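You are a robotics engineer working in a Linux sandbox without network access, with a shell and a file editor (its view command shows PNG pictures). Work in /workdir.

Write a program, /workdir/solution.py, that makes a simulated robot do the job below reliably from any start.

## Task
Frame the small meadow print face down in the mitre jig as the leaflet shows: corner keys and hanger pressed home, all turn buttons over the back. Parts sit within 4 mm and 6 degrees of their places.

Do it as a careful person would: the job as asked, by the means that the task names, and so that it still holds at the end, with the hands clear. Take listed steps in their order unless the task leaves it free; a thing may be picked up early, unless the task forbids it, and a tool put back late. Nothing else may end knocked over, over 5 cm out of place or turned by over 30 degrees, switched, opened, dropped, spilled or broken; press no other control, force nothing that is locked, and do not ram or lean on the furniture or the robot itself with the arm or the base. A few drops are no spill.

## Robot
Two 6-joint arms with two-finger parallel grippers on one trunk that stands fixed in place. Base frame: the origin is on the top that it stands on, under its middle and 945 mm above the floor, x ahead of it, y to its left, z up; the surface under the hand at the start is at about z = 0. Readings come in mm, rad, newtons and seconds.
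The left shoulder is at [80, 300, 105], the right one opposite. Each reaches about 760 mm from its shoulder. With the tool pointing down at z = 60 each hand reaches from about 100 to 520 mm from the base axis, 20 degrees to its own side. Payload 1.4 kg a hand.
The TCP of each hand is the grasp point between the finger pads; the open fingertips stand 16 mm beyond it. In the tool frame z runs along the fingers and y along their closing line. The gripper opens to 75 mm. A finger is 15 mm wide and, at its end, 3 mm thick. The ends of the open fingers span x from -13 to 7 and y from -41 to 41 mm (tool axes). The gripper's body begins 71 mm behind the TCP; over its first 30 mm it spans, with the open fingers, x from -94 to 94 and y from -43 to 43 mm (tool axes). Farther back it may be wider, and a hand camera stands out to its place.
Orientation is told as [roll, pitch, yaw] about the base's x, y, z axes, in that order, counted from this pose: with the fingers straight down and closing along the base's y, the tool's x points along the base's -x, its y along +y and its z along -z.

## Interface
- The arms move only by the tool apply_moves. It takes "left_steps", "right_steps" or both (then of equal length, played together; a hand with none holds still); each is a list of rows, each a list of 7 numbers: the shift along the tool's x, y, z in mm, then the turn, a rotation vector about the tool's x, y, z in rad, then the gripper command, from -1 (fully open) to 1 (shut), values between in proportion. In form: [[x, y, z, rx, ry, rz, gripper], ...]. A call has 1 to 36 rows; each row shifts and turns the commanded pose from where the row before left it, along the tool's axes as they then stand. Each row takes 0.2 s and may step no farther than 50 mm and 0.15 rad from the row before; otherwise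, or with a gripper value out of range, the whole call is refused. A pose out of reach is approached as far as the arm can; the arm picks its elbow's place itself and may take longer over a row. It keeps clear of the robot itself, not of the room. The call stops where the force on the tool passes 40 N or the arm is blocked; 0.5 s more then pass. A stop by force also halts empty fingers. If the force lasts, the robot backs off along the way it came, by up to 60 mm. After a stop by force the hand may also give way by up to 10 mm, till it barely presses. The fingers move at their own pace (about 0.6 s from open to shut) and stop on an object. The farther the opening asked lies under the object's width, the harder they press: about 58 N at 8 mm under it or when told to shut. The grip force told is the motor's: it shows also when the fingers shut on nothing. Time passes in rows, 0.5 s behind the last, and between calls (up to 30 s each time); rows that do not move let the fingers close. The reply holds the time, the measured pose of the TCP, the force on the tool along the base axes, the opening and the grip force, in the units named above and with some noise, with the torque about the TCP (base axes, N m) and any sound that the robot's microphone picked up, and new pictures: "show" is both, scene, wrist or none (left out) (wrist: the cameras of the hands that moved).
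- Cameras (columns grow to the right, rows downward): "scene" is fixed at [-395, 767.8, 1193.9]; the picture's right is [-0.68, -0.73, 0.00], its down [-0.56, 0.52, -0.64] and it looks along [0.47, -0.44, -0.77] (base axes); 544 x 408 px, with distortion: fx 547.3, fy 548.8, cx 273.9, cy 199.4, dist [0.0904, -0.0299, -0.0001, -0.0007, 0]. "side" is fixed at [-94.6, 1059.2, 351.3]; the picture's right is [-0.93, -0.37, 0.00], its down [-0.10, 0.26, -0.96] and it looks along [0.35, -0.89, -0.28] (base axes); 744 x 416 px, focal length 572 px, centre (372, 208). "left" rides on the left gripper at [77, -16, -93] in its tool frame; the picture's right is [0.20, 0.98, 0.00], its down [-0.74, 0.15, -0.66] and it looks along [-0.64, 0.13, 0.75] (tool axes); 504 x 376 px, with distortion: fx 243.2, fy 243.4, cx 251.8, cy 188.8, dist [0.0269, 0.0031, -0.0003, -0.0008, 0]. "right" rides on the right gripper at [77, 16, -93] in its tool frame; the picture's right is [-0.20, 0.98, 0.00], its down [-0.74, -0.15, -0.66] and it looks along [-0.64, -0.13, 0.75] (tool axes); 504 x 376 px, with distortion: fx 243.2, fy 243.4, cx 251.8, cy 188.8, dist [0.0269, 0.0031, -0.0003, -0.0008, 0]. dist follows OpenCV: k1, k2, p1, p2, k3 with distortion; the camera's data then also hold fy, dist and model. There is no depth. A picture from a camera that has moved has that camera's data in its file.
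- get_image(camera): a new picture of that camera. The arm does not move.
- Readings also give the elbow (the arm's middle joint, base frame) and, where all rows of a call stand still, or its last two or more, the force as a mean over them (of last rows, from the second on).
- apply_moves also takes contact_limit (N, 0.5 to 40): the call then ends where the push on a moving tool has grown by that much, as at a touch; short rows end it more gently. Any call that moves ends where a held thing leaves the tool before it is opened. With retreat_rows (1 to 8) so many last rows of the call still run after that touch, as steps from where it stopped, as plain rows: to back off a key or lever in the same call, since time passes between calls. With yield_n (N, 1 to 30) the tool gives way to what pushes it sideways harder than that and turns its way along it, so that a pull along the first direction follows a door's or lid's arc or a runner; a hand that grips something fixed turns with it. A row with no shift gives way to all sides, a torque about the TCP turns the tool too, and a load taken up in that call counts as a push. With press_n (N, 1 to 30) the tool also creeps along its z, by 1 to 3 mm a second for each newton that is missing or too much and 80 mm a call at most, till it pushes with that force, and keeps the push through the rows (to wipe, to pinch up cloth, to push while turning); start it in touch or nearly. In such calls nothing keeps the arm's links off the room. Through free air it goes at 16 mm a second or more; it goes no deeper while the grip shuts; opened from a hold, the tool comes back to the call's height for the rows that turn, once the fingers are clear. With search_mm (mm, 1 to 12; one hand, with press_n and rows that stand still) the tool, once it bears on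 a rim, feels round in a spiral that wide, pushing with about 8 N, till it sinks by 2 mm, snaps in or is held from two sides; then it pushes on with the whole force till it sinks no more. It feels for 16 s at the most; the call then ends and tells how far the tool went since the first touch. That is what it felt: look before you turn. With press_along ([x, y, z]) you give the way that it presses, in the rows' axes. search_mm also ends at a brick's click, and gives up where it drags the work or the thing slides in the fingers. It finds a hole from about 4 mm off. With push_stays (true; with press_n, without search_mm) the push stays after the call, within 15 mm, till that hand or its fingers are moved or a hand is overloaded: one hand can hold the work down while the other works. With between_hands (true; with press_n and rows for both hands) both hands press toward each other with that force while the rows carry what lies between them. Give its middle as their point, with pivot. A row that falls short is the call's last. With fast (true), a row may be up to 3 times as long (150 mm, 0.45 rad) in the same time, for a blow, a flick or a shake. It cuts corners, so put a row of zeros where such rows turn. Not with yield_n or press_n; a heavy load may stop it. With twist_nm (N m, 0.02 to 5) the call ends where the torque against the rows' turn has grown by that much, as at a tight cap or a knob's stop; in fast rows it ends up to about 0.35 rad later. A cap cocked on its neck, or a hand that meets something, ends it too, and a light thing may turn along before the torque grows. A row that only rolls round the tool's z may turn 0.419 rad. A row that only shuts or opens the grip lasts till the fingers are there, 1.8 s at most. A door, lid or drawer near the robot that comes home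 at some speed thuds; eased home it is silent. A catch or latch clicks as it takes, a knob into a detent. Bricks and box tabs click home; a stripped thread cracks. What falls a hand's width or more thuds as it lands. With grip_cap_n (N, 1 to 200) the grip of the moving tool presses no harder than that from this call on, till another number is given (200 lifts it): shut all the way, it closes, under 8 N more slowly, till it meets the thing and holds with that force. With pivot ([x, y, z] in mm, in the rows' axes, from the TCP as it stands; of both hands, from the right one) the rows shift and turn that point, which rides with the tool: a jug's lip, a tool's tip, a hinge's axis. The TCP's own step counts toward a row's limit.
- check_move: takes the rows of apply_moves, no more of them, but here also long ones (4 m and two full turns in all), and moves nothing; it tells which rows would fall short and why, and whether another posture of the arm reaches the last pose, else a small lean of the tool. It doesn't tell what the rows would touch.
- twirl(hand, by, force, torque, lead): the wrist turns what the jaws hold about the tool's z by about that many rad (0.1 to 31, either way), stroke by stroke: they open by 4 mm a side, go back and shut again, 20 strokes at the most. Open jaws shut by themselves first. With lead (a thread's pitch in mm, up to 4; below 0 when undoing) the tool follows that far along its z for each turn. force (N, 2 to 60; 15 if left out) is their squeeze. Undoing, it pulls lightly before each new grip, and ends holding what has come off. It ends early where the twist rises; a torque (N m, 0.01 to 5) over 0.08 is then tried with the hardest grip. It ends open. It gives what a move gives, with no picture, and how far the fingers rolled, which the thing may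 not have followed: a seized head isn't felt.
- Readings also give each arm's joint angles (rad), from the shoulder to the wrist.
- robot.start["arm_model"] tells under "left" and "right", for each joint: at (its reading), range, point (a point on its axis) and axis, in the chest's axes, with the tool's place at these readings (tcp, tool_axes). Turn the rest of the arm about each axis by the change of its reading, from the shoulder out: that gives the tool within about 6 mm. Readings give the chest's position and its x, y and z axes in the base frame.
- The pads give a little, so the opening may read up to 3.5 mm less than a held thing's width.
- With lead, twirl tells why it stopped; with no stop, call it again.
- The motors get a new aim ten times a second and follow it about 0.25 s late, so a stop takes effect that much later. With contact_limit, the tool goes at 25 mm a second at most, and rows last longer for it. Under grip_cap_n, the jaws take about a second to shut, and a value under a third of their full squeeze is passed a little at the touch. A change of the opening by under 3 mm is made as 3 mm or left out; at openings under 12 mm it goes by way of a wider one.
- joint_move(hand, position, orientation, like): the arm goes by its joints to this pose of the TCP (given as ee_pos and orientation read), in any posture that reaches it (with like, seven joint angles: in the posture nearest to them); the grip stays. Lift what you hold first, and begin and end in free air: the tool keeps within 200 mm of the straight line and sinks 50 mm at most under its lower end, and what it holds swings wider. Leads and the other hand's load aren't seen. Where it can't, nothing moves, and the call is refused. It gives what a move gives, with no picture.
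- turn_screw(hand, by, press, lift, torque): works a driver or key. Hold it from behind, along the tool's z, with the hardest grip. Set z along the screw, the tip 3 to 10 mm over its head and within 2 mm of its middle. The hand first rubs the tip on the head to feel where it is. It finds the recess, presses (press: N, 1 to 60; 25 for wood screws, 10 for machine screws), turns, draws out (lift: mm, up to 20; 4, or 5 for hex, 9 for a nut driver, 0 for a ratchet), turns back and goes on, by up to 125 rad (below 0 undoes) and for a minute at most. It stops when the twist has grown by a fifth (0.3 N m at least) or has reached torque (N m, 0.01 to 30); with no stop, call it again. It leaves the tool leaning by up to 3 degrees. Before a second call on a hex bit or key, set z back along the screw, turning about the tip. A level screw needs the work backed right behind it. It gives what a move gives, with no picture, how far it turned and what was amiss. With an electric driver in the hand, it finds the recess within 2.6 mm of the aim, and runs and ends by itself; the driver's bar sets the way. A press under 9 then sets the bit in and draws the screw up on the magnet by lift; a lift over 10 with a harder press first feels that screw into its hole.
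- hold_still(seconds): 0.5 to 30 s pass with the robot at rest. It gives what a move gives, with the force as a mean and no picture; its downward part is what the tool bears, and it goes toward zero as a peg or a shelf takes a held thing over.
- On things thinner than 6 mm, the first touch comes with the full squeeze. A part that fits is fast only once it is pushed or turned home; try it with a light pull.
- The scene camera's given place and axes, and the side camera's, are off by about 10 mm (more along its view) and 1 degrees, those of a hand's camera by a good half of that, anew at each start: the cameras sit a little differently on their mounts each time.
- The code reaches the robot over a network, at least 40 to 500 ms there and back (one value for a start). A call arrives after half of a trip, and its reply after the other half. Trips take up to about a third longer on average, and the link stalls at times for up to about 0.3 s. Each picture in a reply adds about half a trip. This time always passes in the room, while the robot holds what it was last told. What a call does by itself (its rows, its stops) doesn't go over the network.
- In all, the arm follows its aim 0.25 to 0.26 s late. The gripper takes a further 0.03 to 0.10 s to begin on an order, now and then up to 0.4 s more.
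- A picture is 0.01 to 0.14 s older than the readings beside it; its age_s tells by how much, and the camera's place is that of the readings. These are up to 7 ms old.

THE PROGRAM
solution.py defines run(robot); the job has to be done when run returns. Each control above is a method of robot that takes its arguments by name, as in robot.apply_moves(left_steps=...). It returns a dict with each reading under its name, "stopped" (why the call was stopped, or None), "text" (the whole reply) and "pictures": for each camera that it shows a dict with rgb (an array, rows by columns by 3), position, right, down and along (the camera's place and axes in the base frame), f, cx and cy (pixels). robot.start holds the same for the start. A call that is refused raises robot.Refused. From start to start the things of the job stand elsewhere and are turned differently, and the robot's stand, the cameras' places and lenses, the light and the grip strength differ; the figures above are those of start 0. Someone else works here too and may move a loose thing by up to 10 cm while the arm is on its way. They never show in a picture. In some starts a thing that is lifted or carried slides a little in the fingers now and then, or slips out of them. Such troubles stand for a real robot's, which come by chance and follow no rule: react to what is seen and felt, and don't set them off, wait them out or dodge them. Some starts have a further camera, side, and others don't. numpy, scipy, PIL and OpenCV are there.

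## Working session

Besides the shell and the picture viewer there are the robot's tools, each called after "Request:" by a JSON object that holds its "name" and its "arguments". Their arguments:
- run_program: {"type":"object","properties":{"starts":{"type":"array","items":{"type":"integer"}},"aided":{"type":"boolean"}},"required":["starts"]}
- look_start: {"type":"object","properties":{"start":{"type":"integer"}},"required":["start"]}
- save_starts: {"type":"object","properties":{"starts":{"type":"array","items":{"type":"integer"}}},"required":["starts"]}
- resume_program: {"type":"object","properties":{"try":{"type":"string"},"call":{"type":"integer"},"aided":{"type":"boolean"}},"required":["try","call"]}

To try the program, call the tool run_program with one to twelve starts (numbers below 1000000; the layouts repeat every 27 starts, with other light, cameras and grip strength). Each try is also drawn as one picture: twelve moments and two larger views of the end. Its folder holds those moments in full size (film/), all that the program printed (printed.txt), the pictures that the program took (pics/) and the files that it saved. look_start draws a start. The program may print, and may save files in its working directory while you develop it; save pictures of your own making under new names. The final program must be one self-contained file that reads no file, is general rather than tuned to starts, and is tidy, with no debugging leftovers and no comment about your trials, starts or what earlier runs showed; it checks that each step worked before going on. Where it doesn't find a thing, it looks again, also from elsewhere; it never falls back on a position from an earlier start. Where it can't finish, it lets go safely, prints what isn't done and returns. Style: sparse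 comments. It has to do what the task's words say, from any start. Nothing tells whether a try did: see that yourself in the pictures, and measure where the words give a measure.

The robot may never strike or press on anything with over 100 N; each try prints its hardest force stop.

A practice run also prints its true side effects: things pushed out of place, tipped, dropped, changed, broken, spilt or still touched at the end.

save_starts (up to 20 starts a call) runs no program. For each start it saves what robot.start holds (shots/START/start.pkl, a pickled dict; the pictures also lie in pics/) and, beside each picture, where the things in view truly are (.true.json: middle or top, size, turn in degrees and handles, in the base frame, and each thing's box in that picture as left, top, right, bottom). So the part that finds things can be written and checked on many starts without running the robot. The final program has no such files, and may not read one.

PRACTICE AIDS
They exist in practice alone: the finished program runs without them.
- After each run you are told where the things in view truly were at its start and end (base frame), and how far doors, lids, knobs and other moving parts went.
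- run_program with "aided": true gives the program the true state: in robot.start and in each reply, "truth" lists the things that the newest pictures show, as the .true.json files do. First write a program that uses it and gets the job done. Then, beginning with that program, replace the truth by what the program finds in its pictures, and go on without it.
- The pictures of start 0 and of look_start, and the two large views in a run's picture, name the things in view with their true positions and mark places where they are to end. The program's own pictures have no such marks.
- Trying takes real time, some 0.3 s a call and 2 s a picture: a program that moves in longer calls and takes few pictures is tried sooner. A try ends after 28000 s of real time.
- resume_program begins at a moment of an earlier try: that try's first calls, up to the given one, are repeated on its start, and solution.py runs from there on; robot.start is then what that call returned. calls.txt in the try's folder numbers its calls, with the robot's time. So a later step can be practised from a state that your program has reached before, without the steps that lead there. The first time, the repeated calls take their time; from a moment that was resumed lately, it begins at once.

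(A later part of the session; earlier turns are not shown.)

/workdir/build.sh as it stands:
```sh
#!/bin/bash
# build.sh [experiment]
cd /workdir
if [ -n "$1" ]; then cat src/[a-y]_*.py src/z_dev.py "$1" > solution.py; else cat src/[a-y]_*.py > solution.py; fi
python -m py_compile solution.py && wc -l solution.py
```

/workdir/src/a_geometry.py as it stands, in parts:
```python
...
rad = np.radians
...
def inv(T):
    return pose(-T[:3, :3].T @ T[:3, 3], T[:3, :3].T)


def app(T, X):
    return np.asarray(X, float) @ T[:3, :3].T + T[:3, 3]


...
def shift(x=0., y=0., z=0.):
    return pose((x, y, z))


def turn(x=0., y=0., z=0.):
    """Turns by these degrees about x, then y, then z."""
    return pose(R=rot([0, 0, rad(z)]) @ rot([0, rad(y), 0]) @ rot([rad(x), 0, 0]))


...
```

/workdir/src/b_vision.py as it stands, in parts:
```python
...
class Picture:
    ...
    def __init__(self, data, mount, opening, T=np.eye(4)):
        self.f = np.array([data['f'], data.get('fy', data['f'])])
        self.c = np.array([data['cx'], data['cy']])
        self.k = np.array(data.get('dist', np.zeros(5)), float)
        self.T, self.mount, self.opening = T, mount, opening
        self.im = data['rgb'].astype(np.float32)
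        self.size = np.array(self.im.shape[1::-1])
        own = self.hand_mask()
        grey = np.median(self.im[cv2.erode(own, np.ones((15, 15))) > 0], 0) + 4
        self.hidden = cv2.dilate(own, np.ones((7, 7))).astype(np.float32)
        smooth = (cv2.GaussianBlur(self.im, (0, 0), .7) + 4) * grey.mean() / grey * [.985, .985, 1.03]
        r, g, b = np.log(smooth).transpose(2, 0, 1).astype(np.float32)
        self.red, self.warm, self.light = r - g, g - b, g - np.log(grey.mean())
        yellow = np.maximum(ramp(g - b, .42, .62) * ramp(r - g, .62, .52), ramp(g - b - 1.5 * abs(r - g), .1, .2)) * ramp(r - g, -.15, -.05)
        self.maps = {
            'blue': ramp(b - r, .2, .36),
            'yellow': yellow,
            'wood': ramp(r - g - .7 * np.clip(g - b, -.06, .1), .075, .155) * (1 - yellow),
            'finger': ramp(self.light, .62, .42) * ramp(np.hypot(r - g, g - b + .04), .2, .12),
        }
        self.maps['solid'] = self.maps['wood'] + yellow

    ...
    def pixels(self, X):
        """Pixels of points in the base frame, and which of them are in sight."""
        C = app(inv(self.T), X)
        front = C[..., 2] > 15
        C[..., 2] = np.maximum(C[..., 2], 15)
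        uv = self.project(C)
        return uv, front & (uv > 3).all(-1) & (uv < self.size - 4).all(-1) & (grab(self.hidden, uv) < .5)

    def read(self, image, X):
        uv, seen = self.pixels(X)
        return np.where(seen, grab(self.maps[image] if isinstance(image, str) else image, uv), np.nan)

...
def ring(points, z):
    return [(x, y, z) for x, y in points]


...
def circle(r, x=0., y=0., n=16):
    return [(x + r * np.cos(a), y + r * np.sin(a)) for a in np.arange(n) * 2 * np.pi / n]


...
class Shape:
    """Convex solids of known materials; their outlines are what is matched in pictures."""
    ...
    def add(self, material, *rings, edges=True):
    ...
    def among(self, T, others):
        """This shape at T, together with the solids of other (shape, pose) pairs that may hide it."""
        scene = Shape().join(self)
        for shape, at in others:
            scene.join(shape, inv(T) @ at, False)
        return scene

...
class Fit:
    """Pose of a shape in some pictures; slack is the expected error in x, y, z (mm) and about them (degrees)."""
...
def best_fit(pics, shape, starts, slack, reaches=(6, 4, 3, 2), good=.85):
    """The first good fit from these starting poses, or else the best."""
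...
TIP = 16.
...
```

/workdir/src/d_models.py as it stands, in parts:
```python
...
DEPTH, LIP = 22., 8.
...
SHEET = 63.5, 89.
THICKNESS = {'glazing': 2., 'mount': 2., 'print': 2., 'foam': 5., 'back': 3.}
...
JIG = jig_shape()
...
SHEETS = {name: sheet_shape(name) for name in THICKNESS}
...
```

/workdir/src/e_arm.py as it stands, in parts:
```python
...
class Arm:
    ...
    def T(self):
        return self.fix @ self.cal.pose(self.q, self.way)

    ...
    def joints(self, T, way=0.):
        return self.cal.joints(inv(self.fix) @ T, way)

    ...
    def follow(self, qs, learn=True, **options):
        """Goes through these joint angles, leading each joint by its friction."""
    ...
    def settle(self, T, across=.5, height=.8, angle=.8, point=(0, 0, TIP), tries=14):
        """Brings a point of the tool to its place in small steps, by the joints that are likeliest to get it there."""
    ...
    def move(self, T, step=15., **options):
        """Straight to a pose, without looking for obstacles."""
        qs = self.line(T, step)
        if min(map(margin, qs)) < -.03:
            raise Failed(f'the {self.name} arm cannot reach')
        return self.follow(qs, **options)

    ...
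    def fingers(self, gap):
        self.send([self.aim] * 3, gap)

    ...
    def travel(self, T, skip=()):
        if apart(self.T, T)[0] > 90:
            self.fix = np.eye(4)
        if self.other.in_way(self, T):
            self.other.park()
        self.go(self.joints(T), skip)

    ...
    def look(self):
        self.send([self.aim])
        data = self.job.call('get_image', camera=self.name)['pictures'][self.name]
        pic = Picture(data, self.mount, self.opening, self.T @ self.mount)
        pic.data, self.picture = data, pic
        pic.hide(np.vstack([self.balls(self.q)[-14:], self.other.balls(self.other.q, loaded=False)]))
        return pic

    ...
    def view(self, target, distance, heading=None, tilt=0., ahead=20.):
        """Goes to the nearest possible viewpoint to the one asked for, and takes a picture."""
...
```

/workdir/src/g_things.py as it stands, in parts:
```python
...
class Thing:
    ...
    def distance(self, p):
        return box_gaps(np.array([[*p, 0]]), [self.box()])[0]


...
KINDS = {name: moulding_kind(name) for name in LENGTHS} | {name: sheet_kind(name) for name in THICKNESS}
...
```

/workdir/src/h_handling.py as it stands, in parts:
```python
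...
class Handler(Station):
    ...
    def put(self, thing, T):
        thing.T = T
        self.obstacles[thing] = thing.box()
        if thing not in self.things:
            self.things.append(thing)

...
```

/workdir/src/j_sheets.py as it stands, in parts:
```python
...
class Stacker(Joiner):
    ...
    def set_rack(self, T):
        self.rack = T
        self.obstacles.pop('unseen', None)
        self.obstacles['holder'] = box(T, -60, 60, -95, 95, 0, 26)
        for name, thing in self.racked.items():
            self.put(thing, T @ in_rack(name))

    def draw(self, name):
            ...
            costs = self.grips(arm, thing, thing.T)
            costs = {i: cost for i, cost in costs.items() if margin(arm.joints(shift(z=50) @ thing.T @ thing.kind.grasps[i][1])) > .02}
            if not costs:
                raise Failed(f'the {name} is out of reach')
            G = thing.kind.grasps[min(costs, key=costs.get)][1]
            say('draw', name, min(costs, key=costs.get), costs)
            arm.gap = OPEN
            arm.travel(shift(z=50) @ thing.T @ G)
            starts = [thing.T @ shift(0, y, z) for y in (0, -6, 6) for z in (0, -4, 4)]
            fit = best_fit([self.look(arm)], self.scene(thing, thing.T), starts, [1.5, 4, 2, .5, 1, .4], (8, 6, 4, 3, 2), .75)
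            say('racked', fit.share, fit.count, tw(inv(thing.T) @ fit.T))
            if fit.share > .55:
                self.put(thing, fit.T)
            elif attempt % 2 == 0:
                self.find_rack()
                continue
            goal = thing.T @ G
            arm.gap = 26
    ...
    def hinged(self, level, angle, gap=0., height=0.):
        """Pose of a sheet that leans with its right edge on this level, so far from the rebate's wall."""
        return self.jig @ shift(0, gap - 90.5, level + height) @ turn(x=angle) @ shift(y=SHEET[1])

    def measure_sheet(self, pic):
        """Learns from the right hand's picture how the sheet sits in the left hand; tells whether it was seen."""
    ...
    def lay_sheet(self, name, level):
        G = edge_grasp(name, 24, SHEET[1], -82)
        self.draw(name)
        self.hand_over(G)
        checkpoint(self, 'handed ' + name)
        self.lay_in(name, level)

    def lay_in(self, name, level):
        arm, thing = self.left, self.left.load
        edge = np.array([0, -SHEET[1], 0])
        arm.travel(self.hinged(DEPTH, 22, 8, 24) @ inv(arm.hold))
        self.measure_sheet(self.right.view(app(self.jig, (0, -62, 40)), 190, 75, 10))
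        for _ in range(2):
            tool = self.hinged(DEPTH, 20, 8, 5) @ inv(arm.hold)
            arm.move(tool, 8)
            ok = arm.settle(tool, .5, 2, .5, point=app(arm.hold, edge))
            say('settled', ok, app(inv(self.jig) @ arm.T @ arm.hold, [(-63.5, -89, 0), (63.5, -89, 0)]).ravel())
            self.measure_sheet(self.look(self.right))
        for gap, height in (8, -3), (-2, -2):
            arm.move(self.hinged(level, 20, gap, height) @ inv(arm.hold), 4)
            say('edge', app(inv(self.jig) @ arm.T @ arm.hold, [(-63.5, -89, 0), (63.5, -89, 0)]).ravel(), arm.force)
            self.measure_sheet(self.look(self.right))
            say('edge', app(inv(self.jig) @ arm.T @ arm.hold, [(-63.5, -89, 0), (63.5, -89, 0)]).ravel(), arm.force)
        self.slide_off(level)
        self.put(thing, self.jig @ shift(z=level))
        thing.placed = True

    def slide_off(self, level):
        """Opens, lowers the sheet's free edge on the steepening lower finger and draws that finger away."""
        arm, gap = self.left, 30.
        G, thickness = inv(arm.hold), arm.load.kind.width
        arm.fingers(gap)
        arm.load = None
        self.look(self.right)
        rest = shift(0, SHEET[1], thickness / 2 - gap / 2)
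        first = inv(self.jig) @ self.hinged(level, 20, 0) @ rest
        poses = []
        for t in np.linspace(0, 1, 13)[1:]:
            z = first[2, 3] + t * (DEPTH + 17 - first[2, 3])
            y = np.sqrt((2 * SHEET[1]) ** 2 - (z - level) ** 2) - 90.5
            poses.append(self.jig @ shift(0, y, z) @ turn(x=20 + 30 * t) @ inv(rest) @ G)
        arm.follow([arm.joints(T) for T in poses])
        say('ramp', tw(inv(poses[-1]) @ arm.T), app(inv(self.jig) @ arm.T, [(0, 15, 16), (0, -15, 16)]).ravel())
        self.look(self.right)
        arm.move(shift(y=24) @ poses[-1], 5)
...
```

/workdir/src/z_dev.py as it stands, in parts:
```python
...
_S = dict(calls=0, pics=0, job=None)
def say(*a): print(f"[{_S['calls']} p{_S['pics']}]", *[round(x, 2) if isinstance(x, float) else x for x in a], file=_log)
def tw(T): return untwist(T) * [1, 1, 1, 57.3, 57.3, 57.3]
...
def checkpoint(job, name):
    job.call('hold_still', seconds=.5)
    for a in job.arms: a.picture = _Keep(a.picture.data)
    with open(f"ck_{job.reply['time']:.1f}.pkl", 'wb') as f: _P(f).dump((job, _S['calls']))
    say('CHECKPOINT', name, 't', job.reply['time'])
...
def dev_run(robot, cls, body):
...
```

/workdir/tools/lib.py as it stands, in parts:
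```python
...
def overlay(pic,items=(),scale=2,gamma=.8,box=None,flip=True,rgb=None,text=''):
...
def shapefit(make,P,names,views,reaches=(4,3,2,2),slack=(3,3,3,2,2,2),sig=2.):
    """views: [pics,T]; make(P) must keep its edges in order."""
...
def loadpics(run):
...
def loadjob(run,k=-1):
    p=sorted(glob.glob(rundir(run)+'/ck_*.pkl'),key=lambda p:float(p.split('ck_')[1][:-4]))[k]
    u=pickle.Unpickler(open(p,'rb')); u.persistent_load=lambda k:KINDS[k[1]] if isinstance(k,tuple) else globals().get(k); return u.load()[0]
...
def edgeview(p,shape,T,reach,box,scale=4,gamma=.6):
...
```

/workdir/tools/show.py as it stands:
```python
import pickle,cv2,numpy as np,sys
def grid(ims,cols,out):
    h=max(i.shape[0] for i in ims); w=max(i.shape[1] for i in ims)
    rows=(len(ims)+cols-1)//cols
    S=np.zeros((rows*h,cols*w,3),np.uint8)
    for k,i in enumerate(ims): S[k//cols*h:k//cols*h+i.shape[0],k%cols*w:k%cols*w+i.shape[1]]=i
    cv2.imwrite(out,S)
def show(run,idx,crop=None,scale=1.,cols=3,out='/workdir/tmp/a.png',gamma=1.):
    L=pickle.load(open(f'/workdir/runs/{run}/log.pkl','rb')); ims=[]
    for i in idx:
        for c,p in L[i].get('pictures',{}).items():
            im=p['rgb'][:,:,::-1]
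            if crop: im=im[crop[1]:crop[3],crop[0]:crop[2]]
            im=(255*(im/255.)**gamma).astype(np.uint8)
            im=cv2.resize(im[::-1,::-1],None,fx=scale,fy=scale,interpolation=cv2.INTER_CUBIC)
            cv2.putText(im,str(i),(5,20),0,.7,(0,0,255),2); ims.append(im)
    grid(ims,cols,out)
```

View /workdir/tmp/a.png

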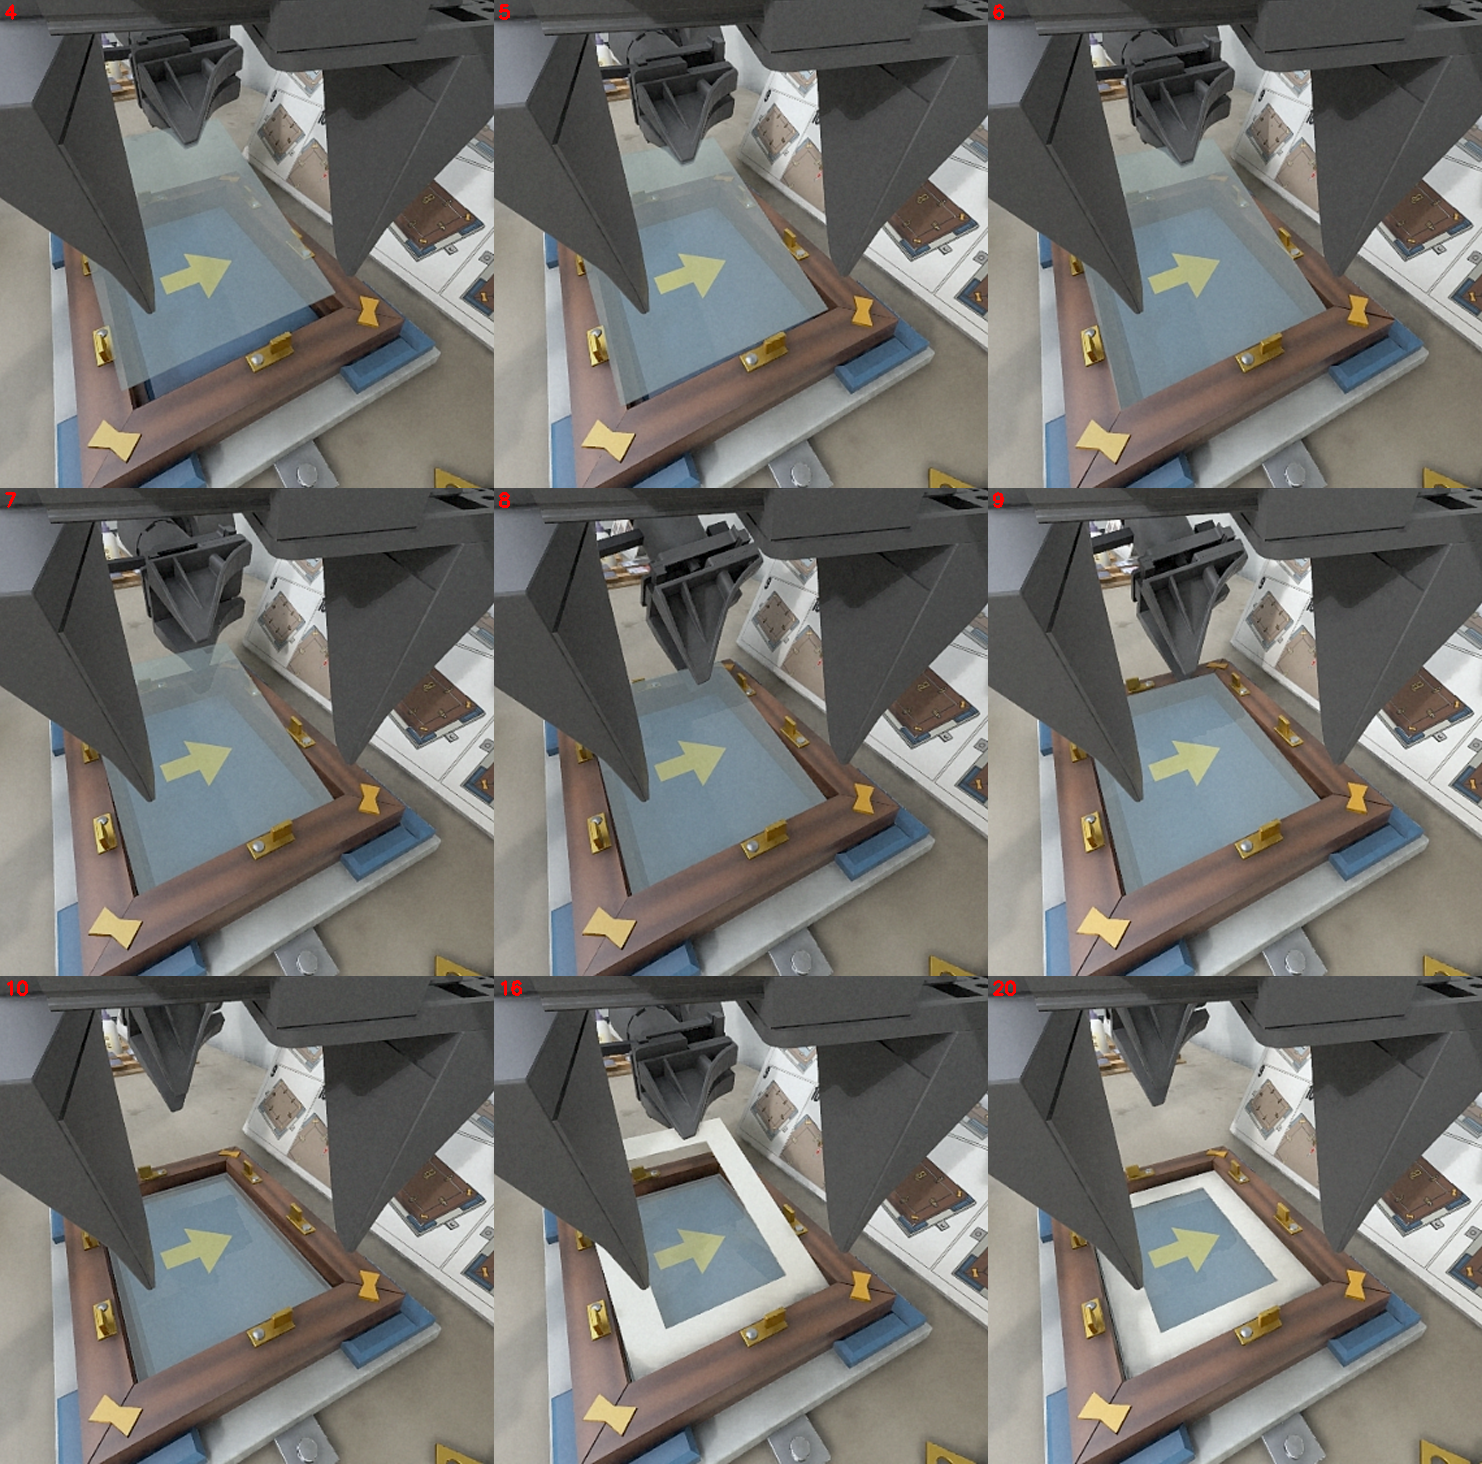

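```bash
cd /workdir; python - <<'E'
s=open('src/j_sheets.py').read()
s=s.replace("starts = [thing.T @ shift(0, y, z) for y in (0, -6, 6) for z in (0, -4, 4)]","starts = [thing.T @ shift(z=z) for z in (0, -4, 4)]")
s=s.replace("[1.5, 4, 2, .5, 1, .4]","[.5, .7, 2, .5, 1, .2]")
a=s.index("    def lay_in")
s=s[:a]+'''    def lay_in(self, name, level):
        arm, thing = self.left, self.left.load
        edge = np.array([0, -SHEET[1], 0])
        arm.travel(self.hinged(DEPTH, 22, 8, 24) @ inv(arm.hold))
        self.measure_sheet(self.right.view(app(self.jig, (0, -62, 40)), 190, 75, 10))
        arm.move(self.hinged(DEPTH, 20, 8, 7) @ inv(arm.hold), 8)
        self.measure_sheet(self.look(self.right))
        arm.settle(self.hinged(DEPTH, 20, 8, 5) @ inv(arm.hold), .7, 2.5, .7, point=app(arm.hold, edge), tries=5)
        say('settled', app(inv(self.jig) @ arm.T @ arm.hold, [(-63.5, -89, 0), (63.5, -89, 0)]).ravel())
        path = [(0, z) for z in (DEPTH + 1, DEPTH - 2)] + [(x, min(level, DEPTH - 4) - 3) for x in (0, 1.2, 2.4, 1.2, 0, -1.2, -2.4, -1.2, 0)]
        arm.follow([arm.joints(self.hinged(z, 20, 8) @ shift(x) @ inv(arm.hold)) for x, z in path for _ in range(2)], False)
        say('edge', app(inv(self.jig) @ arm.T @ arm.hold, [(-63.5, -89, 0), (63.5, -89, 0)]).ravel(), arm.force)
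        arm.move(self.hinged(level, 20, 0, -3) @ inv(arm.hold), 3, learn=False)
        say('edge', app(inv(self.jig) @ arm.T @ arm.hold, [(-63.5, -89, 0), (63.5, -89, 0)]).ravel(), arm.force)
        self.look(self.right)
        self.slide_off(level)
        self.put(thing, self.jig @ shift(z=level))
        thing.placed = True
        self.look(self.right)

    def slide_off(self, level):
        """Opens, lowers the sheet's free edge on the steepening lower finger and draws that finger away."""
        arm, gap = self.left, 30.
        G, rest = inv(arm.hold), shift(0, SHEET[1], arm.load.kind.width / 2 - gap / 2)
        bite = SHEET[1] - app(G, (0, 0, TIP))[1]
        arm.fingers(gap)
        arm.load = None
        first, poses = (inv(self.jig) @ self.hinged(level, 20) @ rest)[2, 3], []
        for t in np.linspace(0, 1, 13)[1:]:
            z = first + t * (DEPTH + 6 + bite * np.sin(rad(50)) - first)
            y = np.sqrt((2 * SHEET[1]) ** 2 - (z - level) ** 2) - 90.5
            poses.append(self.jig @ shift(0, y, z) @ turn(x=20 + 30 * t) @ inv(rest) @ G)
        arm.follow([arm.joints(T) for T in poses])
        say('ramp', bite, tw(inv(poses[-1]) @ arm.T), app(inv(self.jig) @ arm.T, [(0, 15, 16), (0, -15, 16)]).ravel())
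        arm.move(shift(y=bite * .65 + 12) @ poses[-1], 4)
        arm.move(shift(0, 50, 50) @ poses[-1])
'''
open('src/j_sheets.py','w').write(s)
E
cat > dev/x5.py <<'E'
def body(job):
    _S['most'] = 70
    job.__class__ = Stacker
    if 'sheets' in job.obstacles:
        del job.obstacles['sheets']; job.racked = {name: Thing(KINDS[name], None) for name in THICKNESS}; job.set_rack(job.rack)
    level = LIP
    for name, t in THICKNESS.items():
        if name in job.racked: job.lay_sheet(name, level)
        elif job.left.load and job.left.load.kind.name == name: job.lay_in(name, level)
        level += t
    checkpoint(job, 'sheets')
    c = job.jig[:3,3]+[0,0,22]
    job.left.view(c+[0,50,0], 150, -90, 0)
    job.left.view(c+[30,0,0], 130, -30, 10)
    job.right.view(c, 190, 0, -10)
    job.right.view(c+[30,0,0], 130, 70, 25)
def run(robot): dev_run(robot, Stacker, body)
E
./build.sh dev/x5.py; grep -n hold_still runs/020_start10/calls.txt | tail -3
```

```text
1762 solution.py
395:395 612.8 s hold_still
416:416 647.4 s hold_still
485:485 743.9 s hold_still
```

Request:
{"name": "resume_program", "arguments": {"try": "017_start10", "call": 395, "aided": true}}

```text
start 10: the program ran to its end; ended at 1033 s after 233 calls; force stops 0; side effects: none; picture: runs/021_start10/film.png
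truly, at the start (base frame, mm): long walnut moulding middle [299.0, 358.0, 11.0], turned 2.0 degrees; short walnut moulding middle [367.0, 502.0, 11.0], turned 1.0 degrees; long walnut moulding middle [466.0, 614.0, 11.0], turned -147.0 degrees; short walnut moulding middle [386.0, 427.0, 11.0], turned 1.0 degrees; acrylic glazing middle [468.0, -203.0, 70.0], turned 0.0 degrees; window mount middle [468.0, -273.0, 70.0], turned 1.0 degrees; small meadow print middle [468.0, -167.0, 70.0], turned 0.0 degrees; foam filler sheet middle [468.0, -240.0, 70.0], turned 0.0 degrees; hardboard back middle [469.0, -314.0, 70.0], turned 1.0 degrees; dovetail key middle [132.0, 68.0, 8.0], turned -35.0 degrees; dovetail key middle [381.0, -386.0, 8.0], turned -65.0 degrees; dovetail key middle [226.0, -284.0, 8.0], turned -92.0 degrees; second turn button middle [348.0, 362.0, 26.0], turned to 0.0 degrees (shut 0.0, open 110.0); slotted sheet holder middle [468.0, -240.0, 13.0], turned -89.0 degrees; sixth turn button middle [396.0, 430.0, 26.0], turned to 0.0 degrees (shut 0.0, open 110.0); first turn button middle [270.0, 359.0, 26.0], turned to 0.0 degrees (shut 0.0, open 110.0)
truly, at the end (base frame, mm): long walnut moulding middle [374.0, 114.0, 23.0], turned 90.0 degrees; short walnut moulding middle [300.0, 214.0, 23.0], turned 180.0 degrees; long walnut moulding middle [226.0, 115.0, 23.0], turned -90.0 degrees; short walnut moulding middle [300.0, 15.0, 23.0], turned 0.0 degrees; acrylic glazing middle [301.0, 113.0, 21.0], turned -90.0 degrees; window mount middle [301.0, 113.0, 23.0], turned -90.0 degrees; small meadow print middle [301.0, 113.0, 25.0], turned -90.0 degrees; foam filler sheet middle [301.0, 113.0, 28.0], turned -90.0 degrees; hardboard back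 middle [305.0, 113.0, 38.0], turned -90.0 degrees; dovetail key middle [375.0, 14.0, 28.0], turned 89.0 degrees; dovetail key middle [225.0, 215.0, 28.0], turned -89.0 degrees; dovetail key middle [374.0, 215.0, 28.0], turned 180.0 degrees; press-on hanger middle [363.0, -74.0, 5.0], turned 38.0 degrees; first turn button middle [372.0, 85.0, 38.0], turned to 0.0 degrees (shut 0.0, open 110.0); second turn button middle [372.0, 164.0, 38.0], turned to 0.0 degrees (shut 0.0, open 110.0); sixth turn button middle [310.0, 17.0, 38.0], turned to 0.0 degrees (shut 0.0, open 110.0)
truly, parts that move: second turn button turns from 0 (shut) to 110 (open) degrees: 0 at the start, 0 to 0 on the way, 0 at the end; sixth turn button turns from 0 (shut) to 110 (open) degrees: 0 at the start, 0 to 0 on the way, 0 at the end; first turn button turns from 0 (shut) to 110 (open) degrees: 0 at the start, 0 to 0 on the way, 0 at the end; fifth turn button turns from 0 (shut) to 110 (open) degrees: 0 at the start, 0 to 0 on the way, 0 at the end; third turn button turns from 0 (shut) to 110 (open) degrees: 0 at the start, 0 to 0 on the way, 0 at the end; fourth turn button turns from 0 (shut) to 110 (open) degrees: 0 at the start, 0 to 0 on the way, 0 at the end
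```

```bash
cd /workdir; grep -v "anchor\|CHECK\|draw\|handover" runs/021_start10/log.txt | cut -c1-160; cat > tmp/v.py <<'E'
exec(open('tools/lib.py').read())
P=loadpics('021_start10'); K=list(P.keys()); print(K)
grid([overlay(P[i],scale=1.8,text=i,box=[60,0,440,330]) for i in K[-6:]],2,'tmp/a.png')
E
rm -f tmp/a.png; python tmp/v.py
```

```text
[396 p0] restored /workdir/runs/017_start10/ck_612.8.pkl
[400 p1] racked 0.95 104 [ 0.22 -0.25  0.07  0.12  0.25  0.03]
[407 p1] grip 1.0 [ 0.47  0.1   0.69  0.12  0.14 -0.18]
[413 p1] taken 1.0 1.0 [-0.34 -0.34  1.95  0.08  0.19  0.39] [-0.9 -1.2  3.1] [2.9 0.9 0.6]
[422 p2] sheet 0.83 105 [-1.6   1.28 -2.96  0.46  0.88  0.07]
[425 p3] sheet 0.93 146 [-2.79 -1.15  3.18 -0.51 -0.66 -0.35]
[430 p3] settled [-63.71 -82.58  27.42  63.29 -82.61  27.13]
[431 p3] edge [-63.54 -83.65   7.54  63.45 -83.52   6.62] [-3.1 -2.2  2. ]
[432 p3] edge [-62.14 -89.74   7.25  64.86 -89.44   7.18] [ 2.2  3.5 -1.8]
[436 p4] ramp 17.96 [ 2.06 -1.37 -1.44  0.45  0.23 -0.16] [28.48 72.29 29.7  28.41 49.45 49.15]
[444 p6] racked 0.91 203 [ 0.    0.01 -1.73  0.01  2.12 -0.01]
[447 p6] grip 1.0 [-0.72 -0.21 -0.13 -0.04 -0.23  0.22]
[459 p6] taken 1.0 1.0 [ 1.06 -0.54  0.11 -0.05  0.17  0.07] [-2.7 -0.9 -1.1] [ 0.  -0.6  1.1]
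[468 p7] sheet 1.0 195 [-0.97 -1.67  0.43 -0.22 -0.19  0.04]
[471 p8] sheet 1.0 226 [-0.4  -0.49  1.12  0.56  0.23  0.26]
[474 p8] settled [-63.3  -82.48  28.36  63.7  -82.13  29.54]
[475 p8] edge [-63.16 -82.24   8.96  63.84 -82.17   8.41] [-2.  -0.3  0.4]
[476 p8] edge [-61.33 -89.74   8.66  65.67 -89.38   9.3 ] [ 4.2  4.  -1.3]
[480 p9] ramp 15.19 [-0.06 -0.35 -1.27  0.28 -0.13  0.13] [29.5  77.16 27.86 29.4  54.39 47.38]
[487 p11] racked 0.76 82 [ 0.25 -0.27  1.44 -0.    1.57  0.03]
[494 p11] grip 1.0 [ 1.36  0.28  1.87 -0.12  0.52  0.13]
[501 p11] taken 1.0 1.0 [-0.06  0.04  1.29 -0.12  0.42  0.26] [-1.1 -0.9  2. ] [2.8 0.3 1.7]
[509 p12] sheet 1.0 130 [-1.62 -0.2   0.32 -0.01  0.   -0.03]
[512 p13] sheet 0.99 143 [-0.36 -0.21  0.56 -0.01 -0.22 -0.02]
[515 p13] settled [-63.93 -82.46  26.71  63.07 -82.41  25.57]
[516 p13] edge [-63.35 -83.02  10.95  63.65 -83.07  10.98] [-2.2 -1.7  0.6]
[517 p13] edge [-61.82 -89.89  10.79  65.18 -89.32  11.53] [3.1 3.5 0. ]
[521 p14] ramp 17.09 [ 0.43 -0.75 -1.26  0.74 -0.23  0.27] [28.43 74.78 28.78 28.35 52.03 48.33]
[528 p16] racked 0.94 126 [ 0.24 -0.33  0.77 -0.09  0.66  0.04]
[532 p16] grip 3.8 [-0.75  0.34  0.32 -0.17 -0.25  0.06]
[545 p16] taken 3.8 3.8 [ 1.15  0.78  0.51 -0.6   0.28 -0.02] [-1.   0.9  1.1] [ 1.4  0.4 -0.4]
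[556 p17] sheet 1.0 121 [-0.97 -0.36  0.58 -0.15 -0.07  0.04]
[559 p18] sheet 1.0 133 [ 0.1  -0.4  -0.03 -0.24 -0.07 -0.07]
[561 p18] settled [-63.82 -82.91  28.8   63.18 -83.01  28.27]
[562 p18] edge [-62.92 -84.48  13.51  64.08 -84.47  13.24] [-1.2  0.4  0.7]
[563 p18] edge [-60.   -89.21  12.82  67.   -88.03  13.47] [3.1 6.9 0.5]
[567 p19] ramp 17.72 [-1.24 -0.4   0.19  0.48  0.02  0.06] [27.43 73.64 28.22 27.44 50.68 47.54]
[574 p21] racked 0.9 104 [ 0.15 -0.22  0.32  0.2   0.25  0.02]
[580 p21] grip 2.1 [-0.34  0.15 -0.69  0.04 -0.13  0.05]
[588 p21] taken 2.1 2.1 [-1.25 -0.42  0.74  0.58  0.36  0.13] [-2.3  0.9  1.4] [1.2 0.8 0.4]
[596 p22] sheet 0.95 125 [-2.86 -1.57 -0.22  0.14  0.28 -0.72]
[599 p23] sheet 0.87 129 [-1.1  -0.26  1.09 -0.03 -0.43 -0.18]
[604 p23] settled [-63.51 -82.12  27.73  63.49 -82.21  26.96]
[605 p23] edge [-61.52 -84.47  21.29  65.48 -84.38  21.31] [-2.5 -2.9  0.1]
[606 p23] edge [-58.1  -89.62  20.29  68.89 -88.83  22.08] [ 1.8  3.6 -0.2]
[610 p24] ramp 14.61 [-1.21 -2.05 -2.01  0.63 -0.26  0.01] [31.45 77.37 30.25 31.47 54.63 49.83]
[629 p29] END real 515.09 cpu 17.4
[1, 2, 3, 4, 5, 6, 7, 8, 9, 10, 11, 12, 13, 14, 15, 16, 17, 18, 19, 20, 21, 22, 23, 24, 25, 26, 27, 28, 29]
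```

View /workdir/tmp/a.png

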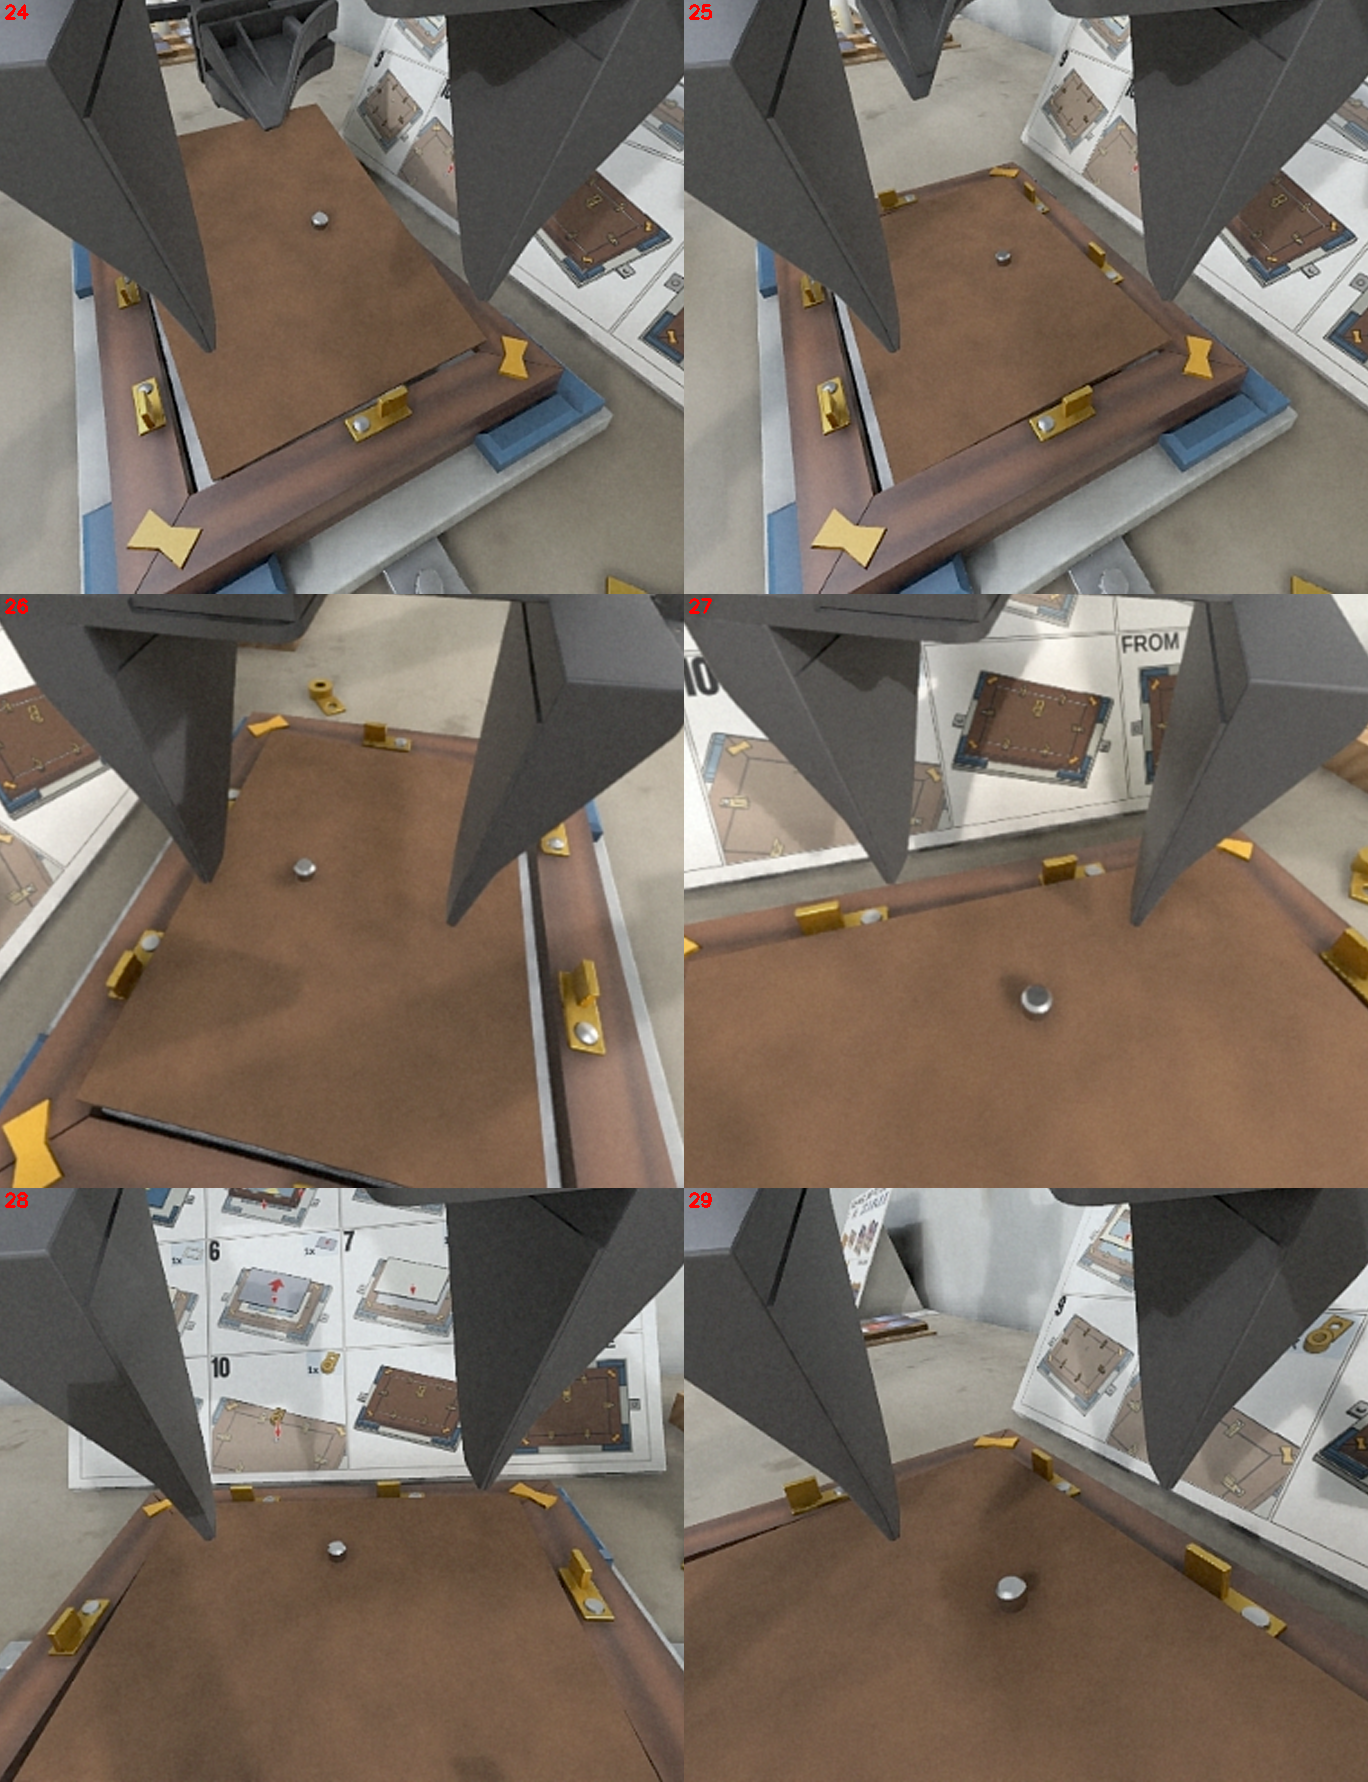

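```bash
cd /workdir; cat > tmp/v.py <<'E'
exec(open('tools/lib.py').read())
P=loadpics('021_start10'); job=loadjob('021_start10'); J=job.jig
print(tw(J))
ims=[]
for i in (23,26,27,28,29):
    p=P[i]
    c=app(J,(40,-1,28)) if i>23 else app(J,(36,-1,62))
    ims.append(overlay(p,scale=8,gamma=.8,box=(c,28),text=i))
    print(i,p.pixels(np.array([c]))[0], p.T[:3,3])
grid(ims,3,'tmp/a.png')
E
rm -f tmp/a.png; python tmp/v.py; cat shots/10/pics/*scene.true.json | python -c "
import json,sys
t=json.load(sys.stdin); t=t if isinstance(t,list) else t['things']
for x in t:
    if 'back' in x['name'] or 'hanger' in x['name'] or 'button' in x['name']: print(x)"
```

```text
[300.14 115.23  12.     0.     0.     0.06]
23 [[257.16 216.71]] [256.7  -64.37 193.37]
26 [[287.19 177.46]] [292.41 214.89 176.  ]
27 [[252.91 122.97]] [269.49 140.14 146.86]
28 [[252.39 138.18]] [176.75  94.12 171.17]
29 [[234.55 114.53]] [290.36  31.37 124.65]
{'name': 'hardboard back', 'centre': [469.0, -314.0, 70.0], 'size': [178.0, 127.0, 9.0], 'yaw': 1.0, 'tilt': 90, 'foot_top_z': [6.0, 133.0], 'box': [393, 230, 480, 312]}
{'name': 'second turn button', 'centre': [348.0, 362.0, 26.0], 'handles': [[352.0, 362.0, 30.0]], 'moves': 'turns', 'axis': [0.0, 0.0, 1.0], 'pivot': [338.0, 362.0, 23.0], 'now': 0.0, 'shut_open': [0.0, 110.0], 'box': [216, 128, 226, 135]}
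{'name': 'sixth turn button', 'centre': [396.0, 430.0, 26.0], 'handles': [[400.0, 430.0, 30.0]], 'moves': 'turns', 'axis': [0.0, 0.0, 1.0], 'pivot': [386.0, 429.0, 23.0], 'now': 0.0, 'shut_open': [0.0, 110.0], 'box': [221, 111, 230, 118]}
{'name': 'first turn button', 'centre': [270.0, 359.0, 26.0], 'handles': [[273.0, 359.0, 30.0]], 'moves': 'turns', 'axis': [0.0, 0.0, 1.0], 'pivot': [259.0, 358.0, 23.0], 'now': 0.0, 'shut_open': [0.0, 110.0], 'box': [189, 137, 200, 144]}
```

View /workdir/tmp/a.png

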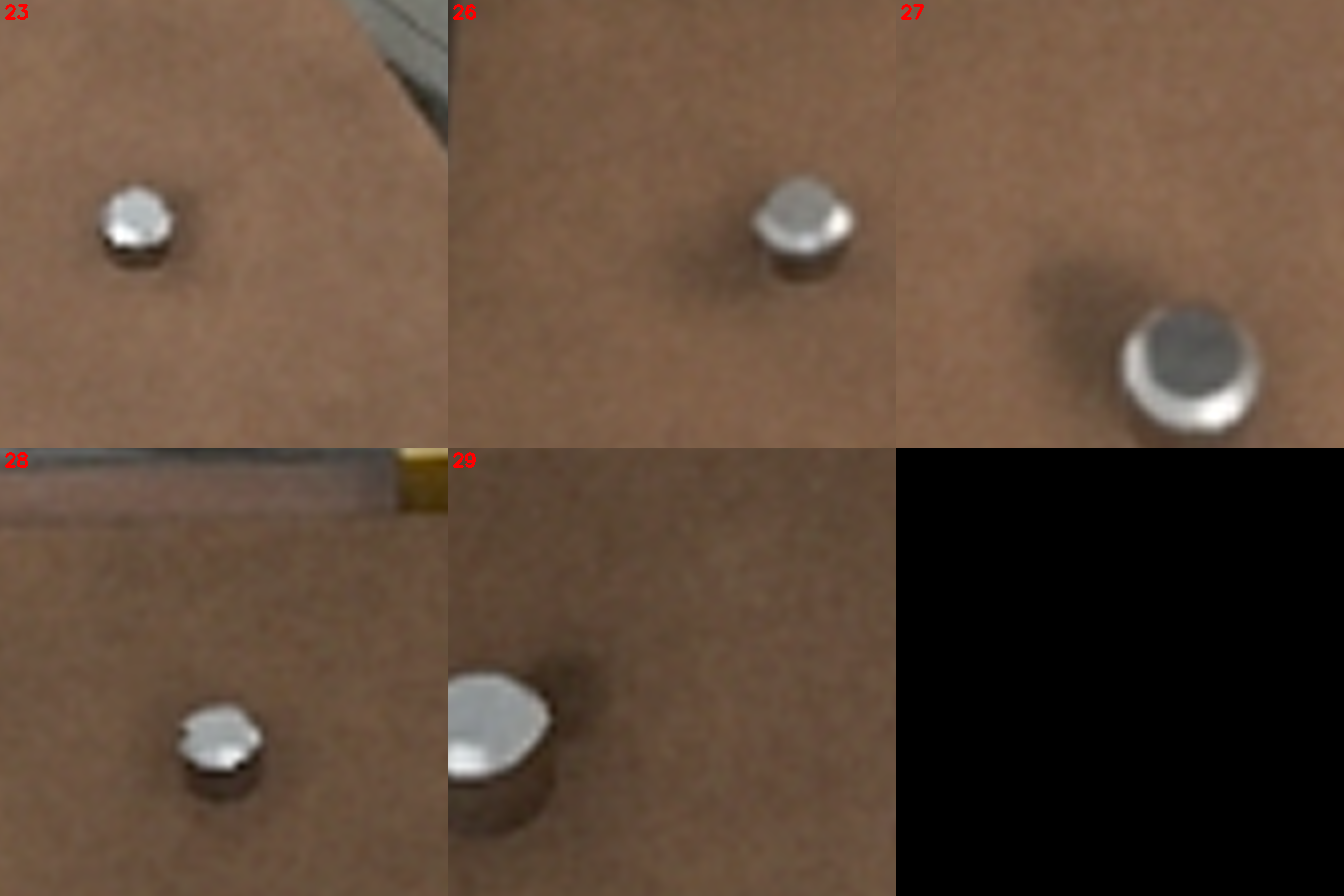

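```bash
cd /workdir; sed -i "s/        self.maps\['solid'\] = self.maps\['wood'\] + yellow/        self.maps['solid'] = self.maps['wood'] + yellow\n        self.maps['metal'] = 1 - self.maps['solid']/" src/b_vision.py; cat > tmp/v.py <<'E'
exec(open('tools/lib.py').read())
P=loadpics('021_start10'); job=loadjob('021_start10'); J=job.jig
def make(v): return Shape().add('metal', ring(circle(v[0]),-v[2]), ring(circle(v[1]),0))
pics=[P[i] for i in (25,26,27,28,29)]
for p in pics:
    others=[(t.kind.shape,t.T) for t in job.things if t.distance(J[:3,3])<170]
    f=Fit([p],JIG.among(J,others),J,[.7,.7,.5,.1,.1,.12],(5,3,2,2)); print(f.share,f.count,tw(inv(J)@f.T))
    if f.share>.6 and f.count>50: p.T=J@inv(f.T)@p.T
f=Fit(pics,make([3.8,2.9,1]),J@shift(30,-2,32),[5,5,5,0,0,0],(14,10,6,3,2)); print(f.share,f.count,tw(inv(J)@f.T))
V=[[pics,f.T]]
v=shapefit(make,[3.8,2.9,1],'r r2 h',V,slack=(3,3,3,0,0,0)); print(tw(inv(J)@V[0][1]))
for p in pics:
    g=Fit([p],make(v),V[0][1],[2,2,0,0,0,0],(4,3,2)); print(g.share,g.count,tw(inv(J)@g.T))
# in the hand
for i in (22,23):
    p=P[i]; T0=J@(shift(0,8-90.5,22+(24 if i==22 else 7))@turn(x=22 if i==22 else 20)@shift(y=89))
    f=best_fit([p],SHEETS['back'],[T0@shift(x) for x in (0,-3,3)],[3,3,2,1,1,1],(8,6,4,3,2))
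    g=Fit([p],make(v),f.T@shift(27,0,9),[5,5,0,0,0,0],(14,10,6,3,2)); print(i,f.share,g.share,g.count,tw(inv(f.T)@g.T))
grid([overlay(p,[(make(v),V[0][1])],scale=8,box=(V[0][1][:3,3],20)) for p in pics],3,'tmp/a.png')
E
rm -f tmp/a.png; python tmp/v.py
```

```text
0.9369369369369369 104 [-0.15  0.35 -0.06 -0.01 -0.   -0.02]
0.9565217391304348 44 [ 0.59 -0.75 -0.34  0.    0.    0.07]
1.0 12 [ 0.3  -0.4  -0.01 -0.    0.   -0.04]
0.65 13 [-0.19 -0.23 -0.01  0.   -0.   -0.02]
0.0 0 [0. 0. 0. 0. 0. 0.]
0.7876106194690266 89 [26.83 -1.44 31.81  0.    0.    0.  ]
210 med 0.528 {'r': 3.87, 'r2': 3.87, 'h': 0.09} sd [0.1  0.11 0.29]
[26.96 -1.36 30.84  0.    0.    0.  ]
0.9375 30 [26.61 -2.36 30.84  0.    0.    0.  ]
1.0 32 [27.46 -1.54 30.84  0.    0.    0.  ]
0.84375 27 [27.12 -1.43 30.84  0.    0.    0.  ]
1.0 32 [25.75 -2.16 30.84  0.    0.    0.  ]
1.0 32 [26.8  -1.13 30.84  0.    0.    0.  ]
22 0.9015151515151515 1.0 32 [20.89 -1.51  9.    0.    0.    0.  ]
23 0.8627450980392157 1.0 32 [21.8  -1.21  9.    0.    0.    0.  ]
```

```bash
cd /workdir; cat > tmp/v.py <<'E'
exec(open('tools/lib.py').read())
job=loadjob('021_start10'); J=job.jig
np.set_printoptions(precision=2,linewidth=200)
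ims=[]
for run,i,level in ('020',8,10),('020',9,10),('020',10,10),('021',5,10),('021',10,12),('021',15,14),('021',20,19):
    p=loadpics(run+'_start10')[i]
    print(run,i)
    for z,out in ((level+22)/2,0),(22,1.):
        X=np.array([(x,90.5+out,z) for x in range(-60,61,15)]+[(65+out,y,z) for y in range(80,-81,-20)])
        print('  ',p.read(p.red-.7*np.clip(p.warm,-.06,.1),app(J,X)))
    ims.append(overlay(p,[(X,J)],scale=2,box=[110,100,340,330],text=f'{run} {i}'))
p=loadpics('021_start10')[2]
T0=J@shift(0,8-90.5,46)@turn(x=22)@shift(y=89)
for x in (0,-4,4):
  for sl in [3,3,2,1,1,1],[3,3,.7,.3,.3,1]:
    f=Fit([p],SHEETS['glazing'],T0@shift(x),sl,(8,6,4,3,2)); print(f.share,f.count,tw(inv(T0)@f.T))
ims.append(edgeview(p,SHEETS['glazing'],f.T,4,[120,90,350,320],scale=2))
grid(ims,4,'tmp/a.png')
E
rm -f tmp/a.png; python tmp/v.py
```

```text
020 8
   [  nan   nan   nan -0.04 -0.05 -0.06 -0.08 -0.02 -0.06 -0.04 -0.04 -0.02 -0.   -0.03  0.01  0.11  0.33  0.37]
   [  nan   nan   nan -0.04 -0.04 -0.04 -0.08  0.02 -0.04 -0.04 -0.04 -0.03  0.05  0.15  0.21  0.26  0.21  0.2 ]
020 9
   [  nan   nan   nan -0.03 -0.03 -0.03 -0.05 -0.05 -0.04 -0.01 -0.    0.04  0.09  0.2   0.31  0.33  0.34  0.37]
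   [  nan   nan   nan  0.03 -0.02  0.07  0.01  0.06  0.08  0.11  0.18  0.25  0.24  0.25  0.24  0.3   0.23  0.22]
020 10
   [ nan  nan  nan 0.34 0.3  0.31 0.28 0.3  0.4  0.31 0.3  0.3  0.33 0.31 0.38 0.36 0.33 0.32]
   [ nan  nan  nan 0.3  0.24 0.22 0.21 0.25 0.23 0.24 0.24 0.28 0.22 0.22 0.23 0.28 0.23 0.23]
021 5
   [ nan  nan  nan 0.31 0.31 0.33 0.27 0.34 0.36 0.35 0.31 0.29 0.3  0.32 0.34 0.35 0.34 0.36]
   [ nan  nan  nan 0.28 0.22 0.19 0.22 0.22 0.18 0.24 0.28 0.26 0.24 0.24 0.25 0.27 0.23 0.21]
021 10
   [ nan  nan  nan 0.24 0.25 0.23 0.24 0.2  0.22 0.26 0.14 0.17 0.15 0.15 0.16 0.16 0.15 0.18]
   [ nan  nan  nan 0.24 0.22 0.18 0.2  0.18 0.2  0.24 0.2  0.26 0.21 0.22 0.22 0.25 0.19 0.21]
021 15
   [ nan  nan  nan 0.28 0.23 0.21 0.26 0.19 0.25 0.19 0.24 0.24 0.23 0.22 0.24 0.24 0.26 0.26]
   [ nan  nan  nan 0.27 0.24 0.21 0.22 0.21 0.21 0.24 0.19 0.23 0.21 0.21 0.23 0.27 0.23 0.21]
021 20
   [ nan  nan  nan 0.25 0.27 0.27 0.27 0.23 0.22 0.18 0.13 0.16 0.18 0.18 0.19 0.14 0.23 0.21]
   [ nan  nan  nan 0.22 0.22 0.19 0.18 0.19 0.16 0.21 0.21 0.23 0.2  0.2  0.2  0.25 0.21 0.19]
0.9692307692307692 126 [-2.84 -1.79 -2.83  0.47  0.55 -0.2 ]
0.7480916030534351 98 [-2.49 -2.49 -0.48  0.03  0.09 -0.21]
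0.9769230769230769 127 [-2.88 -1.79 -2.8   0.48  0.55 -0.17]
0.6946564885496184 91 [-2.97 -2.22 -0.63  0.06  0.09  0.17]
0.7672413793103449 89 [ 3.63 -3.24  2.07  0.01 -0.79 -0.63]
0.6581196581196581 77 [ 3.71 -2.89  0.4  -0.01 -0.1  -0.7 ]
```

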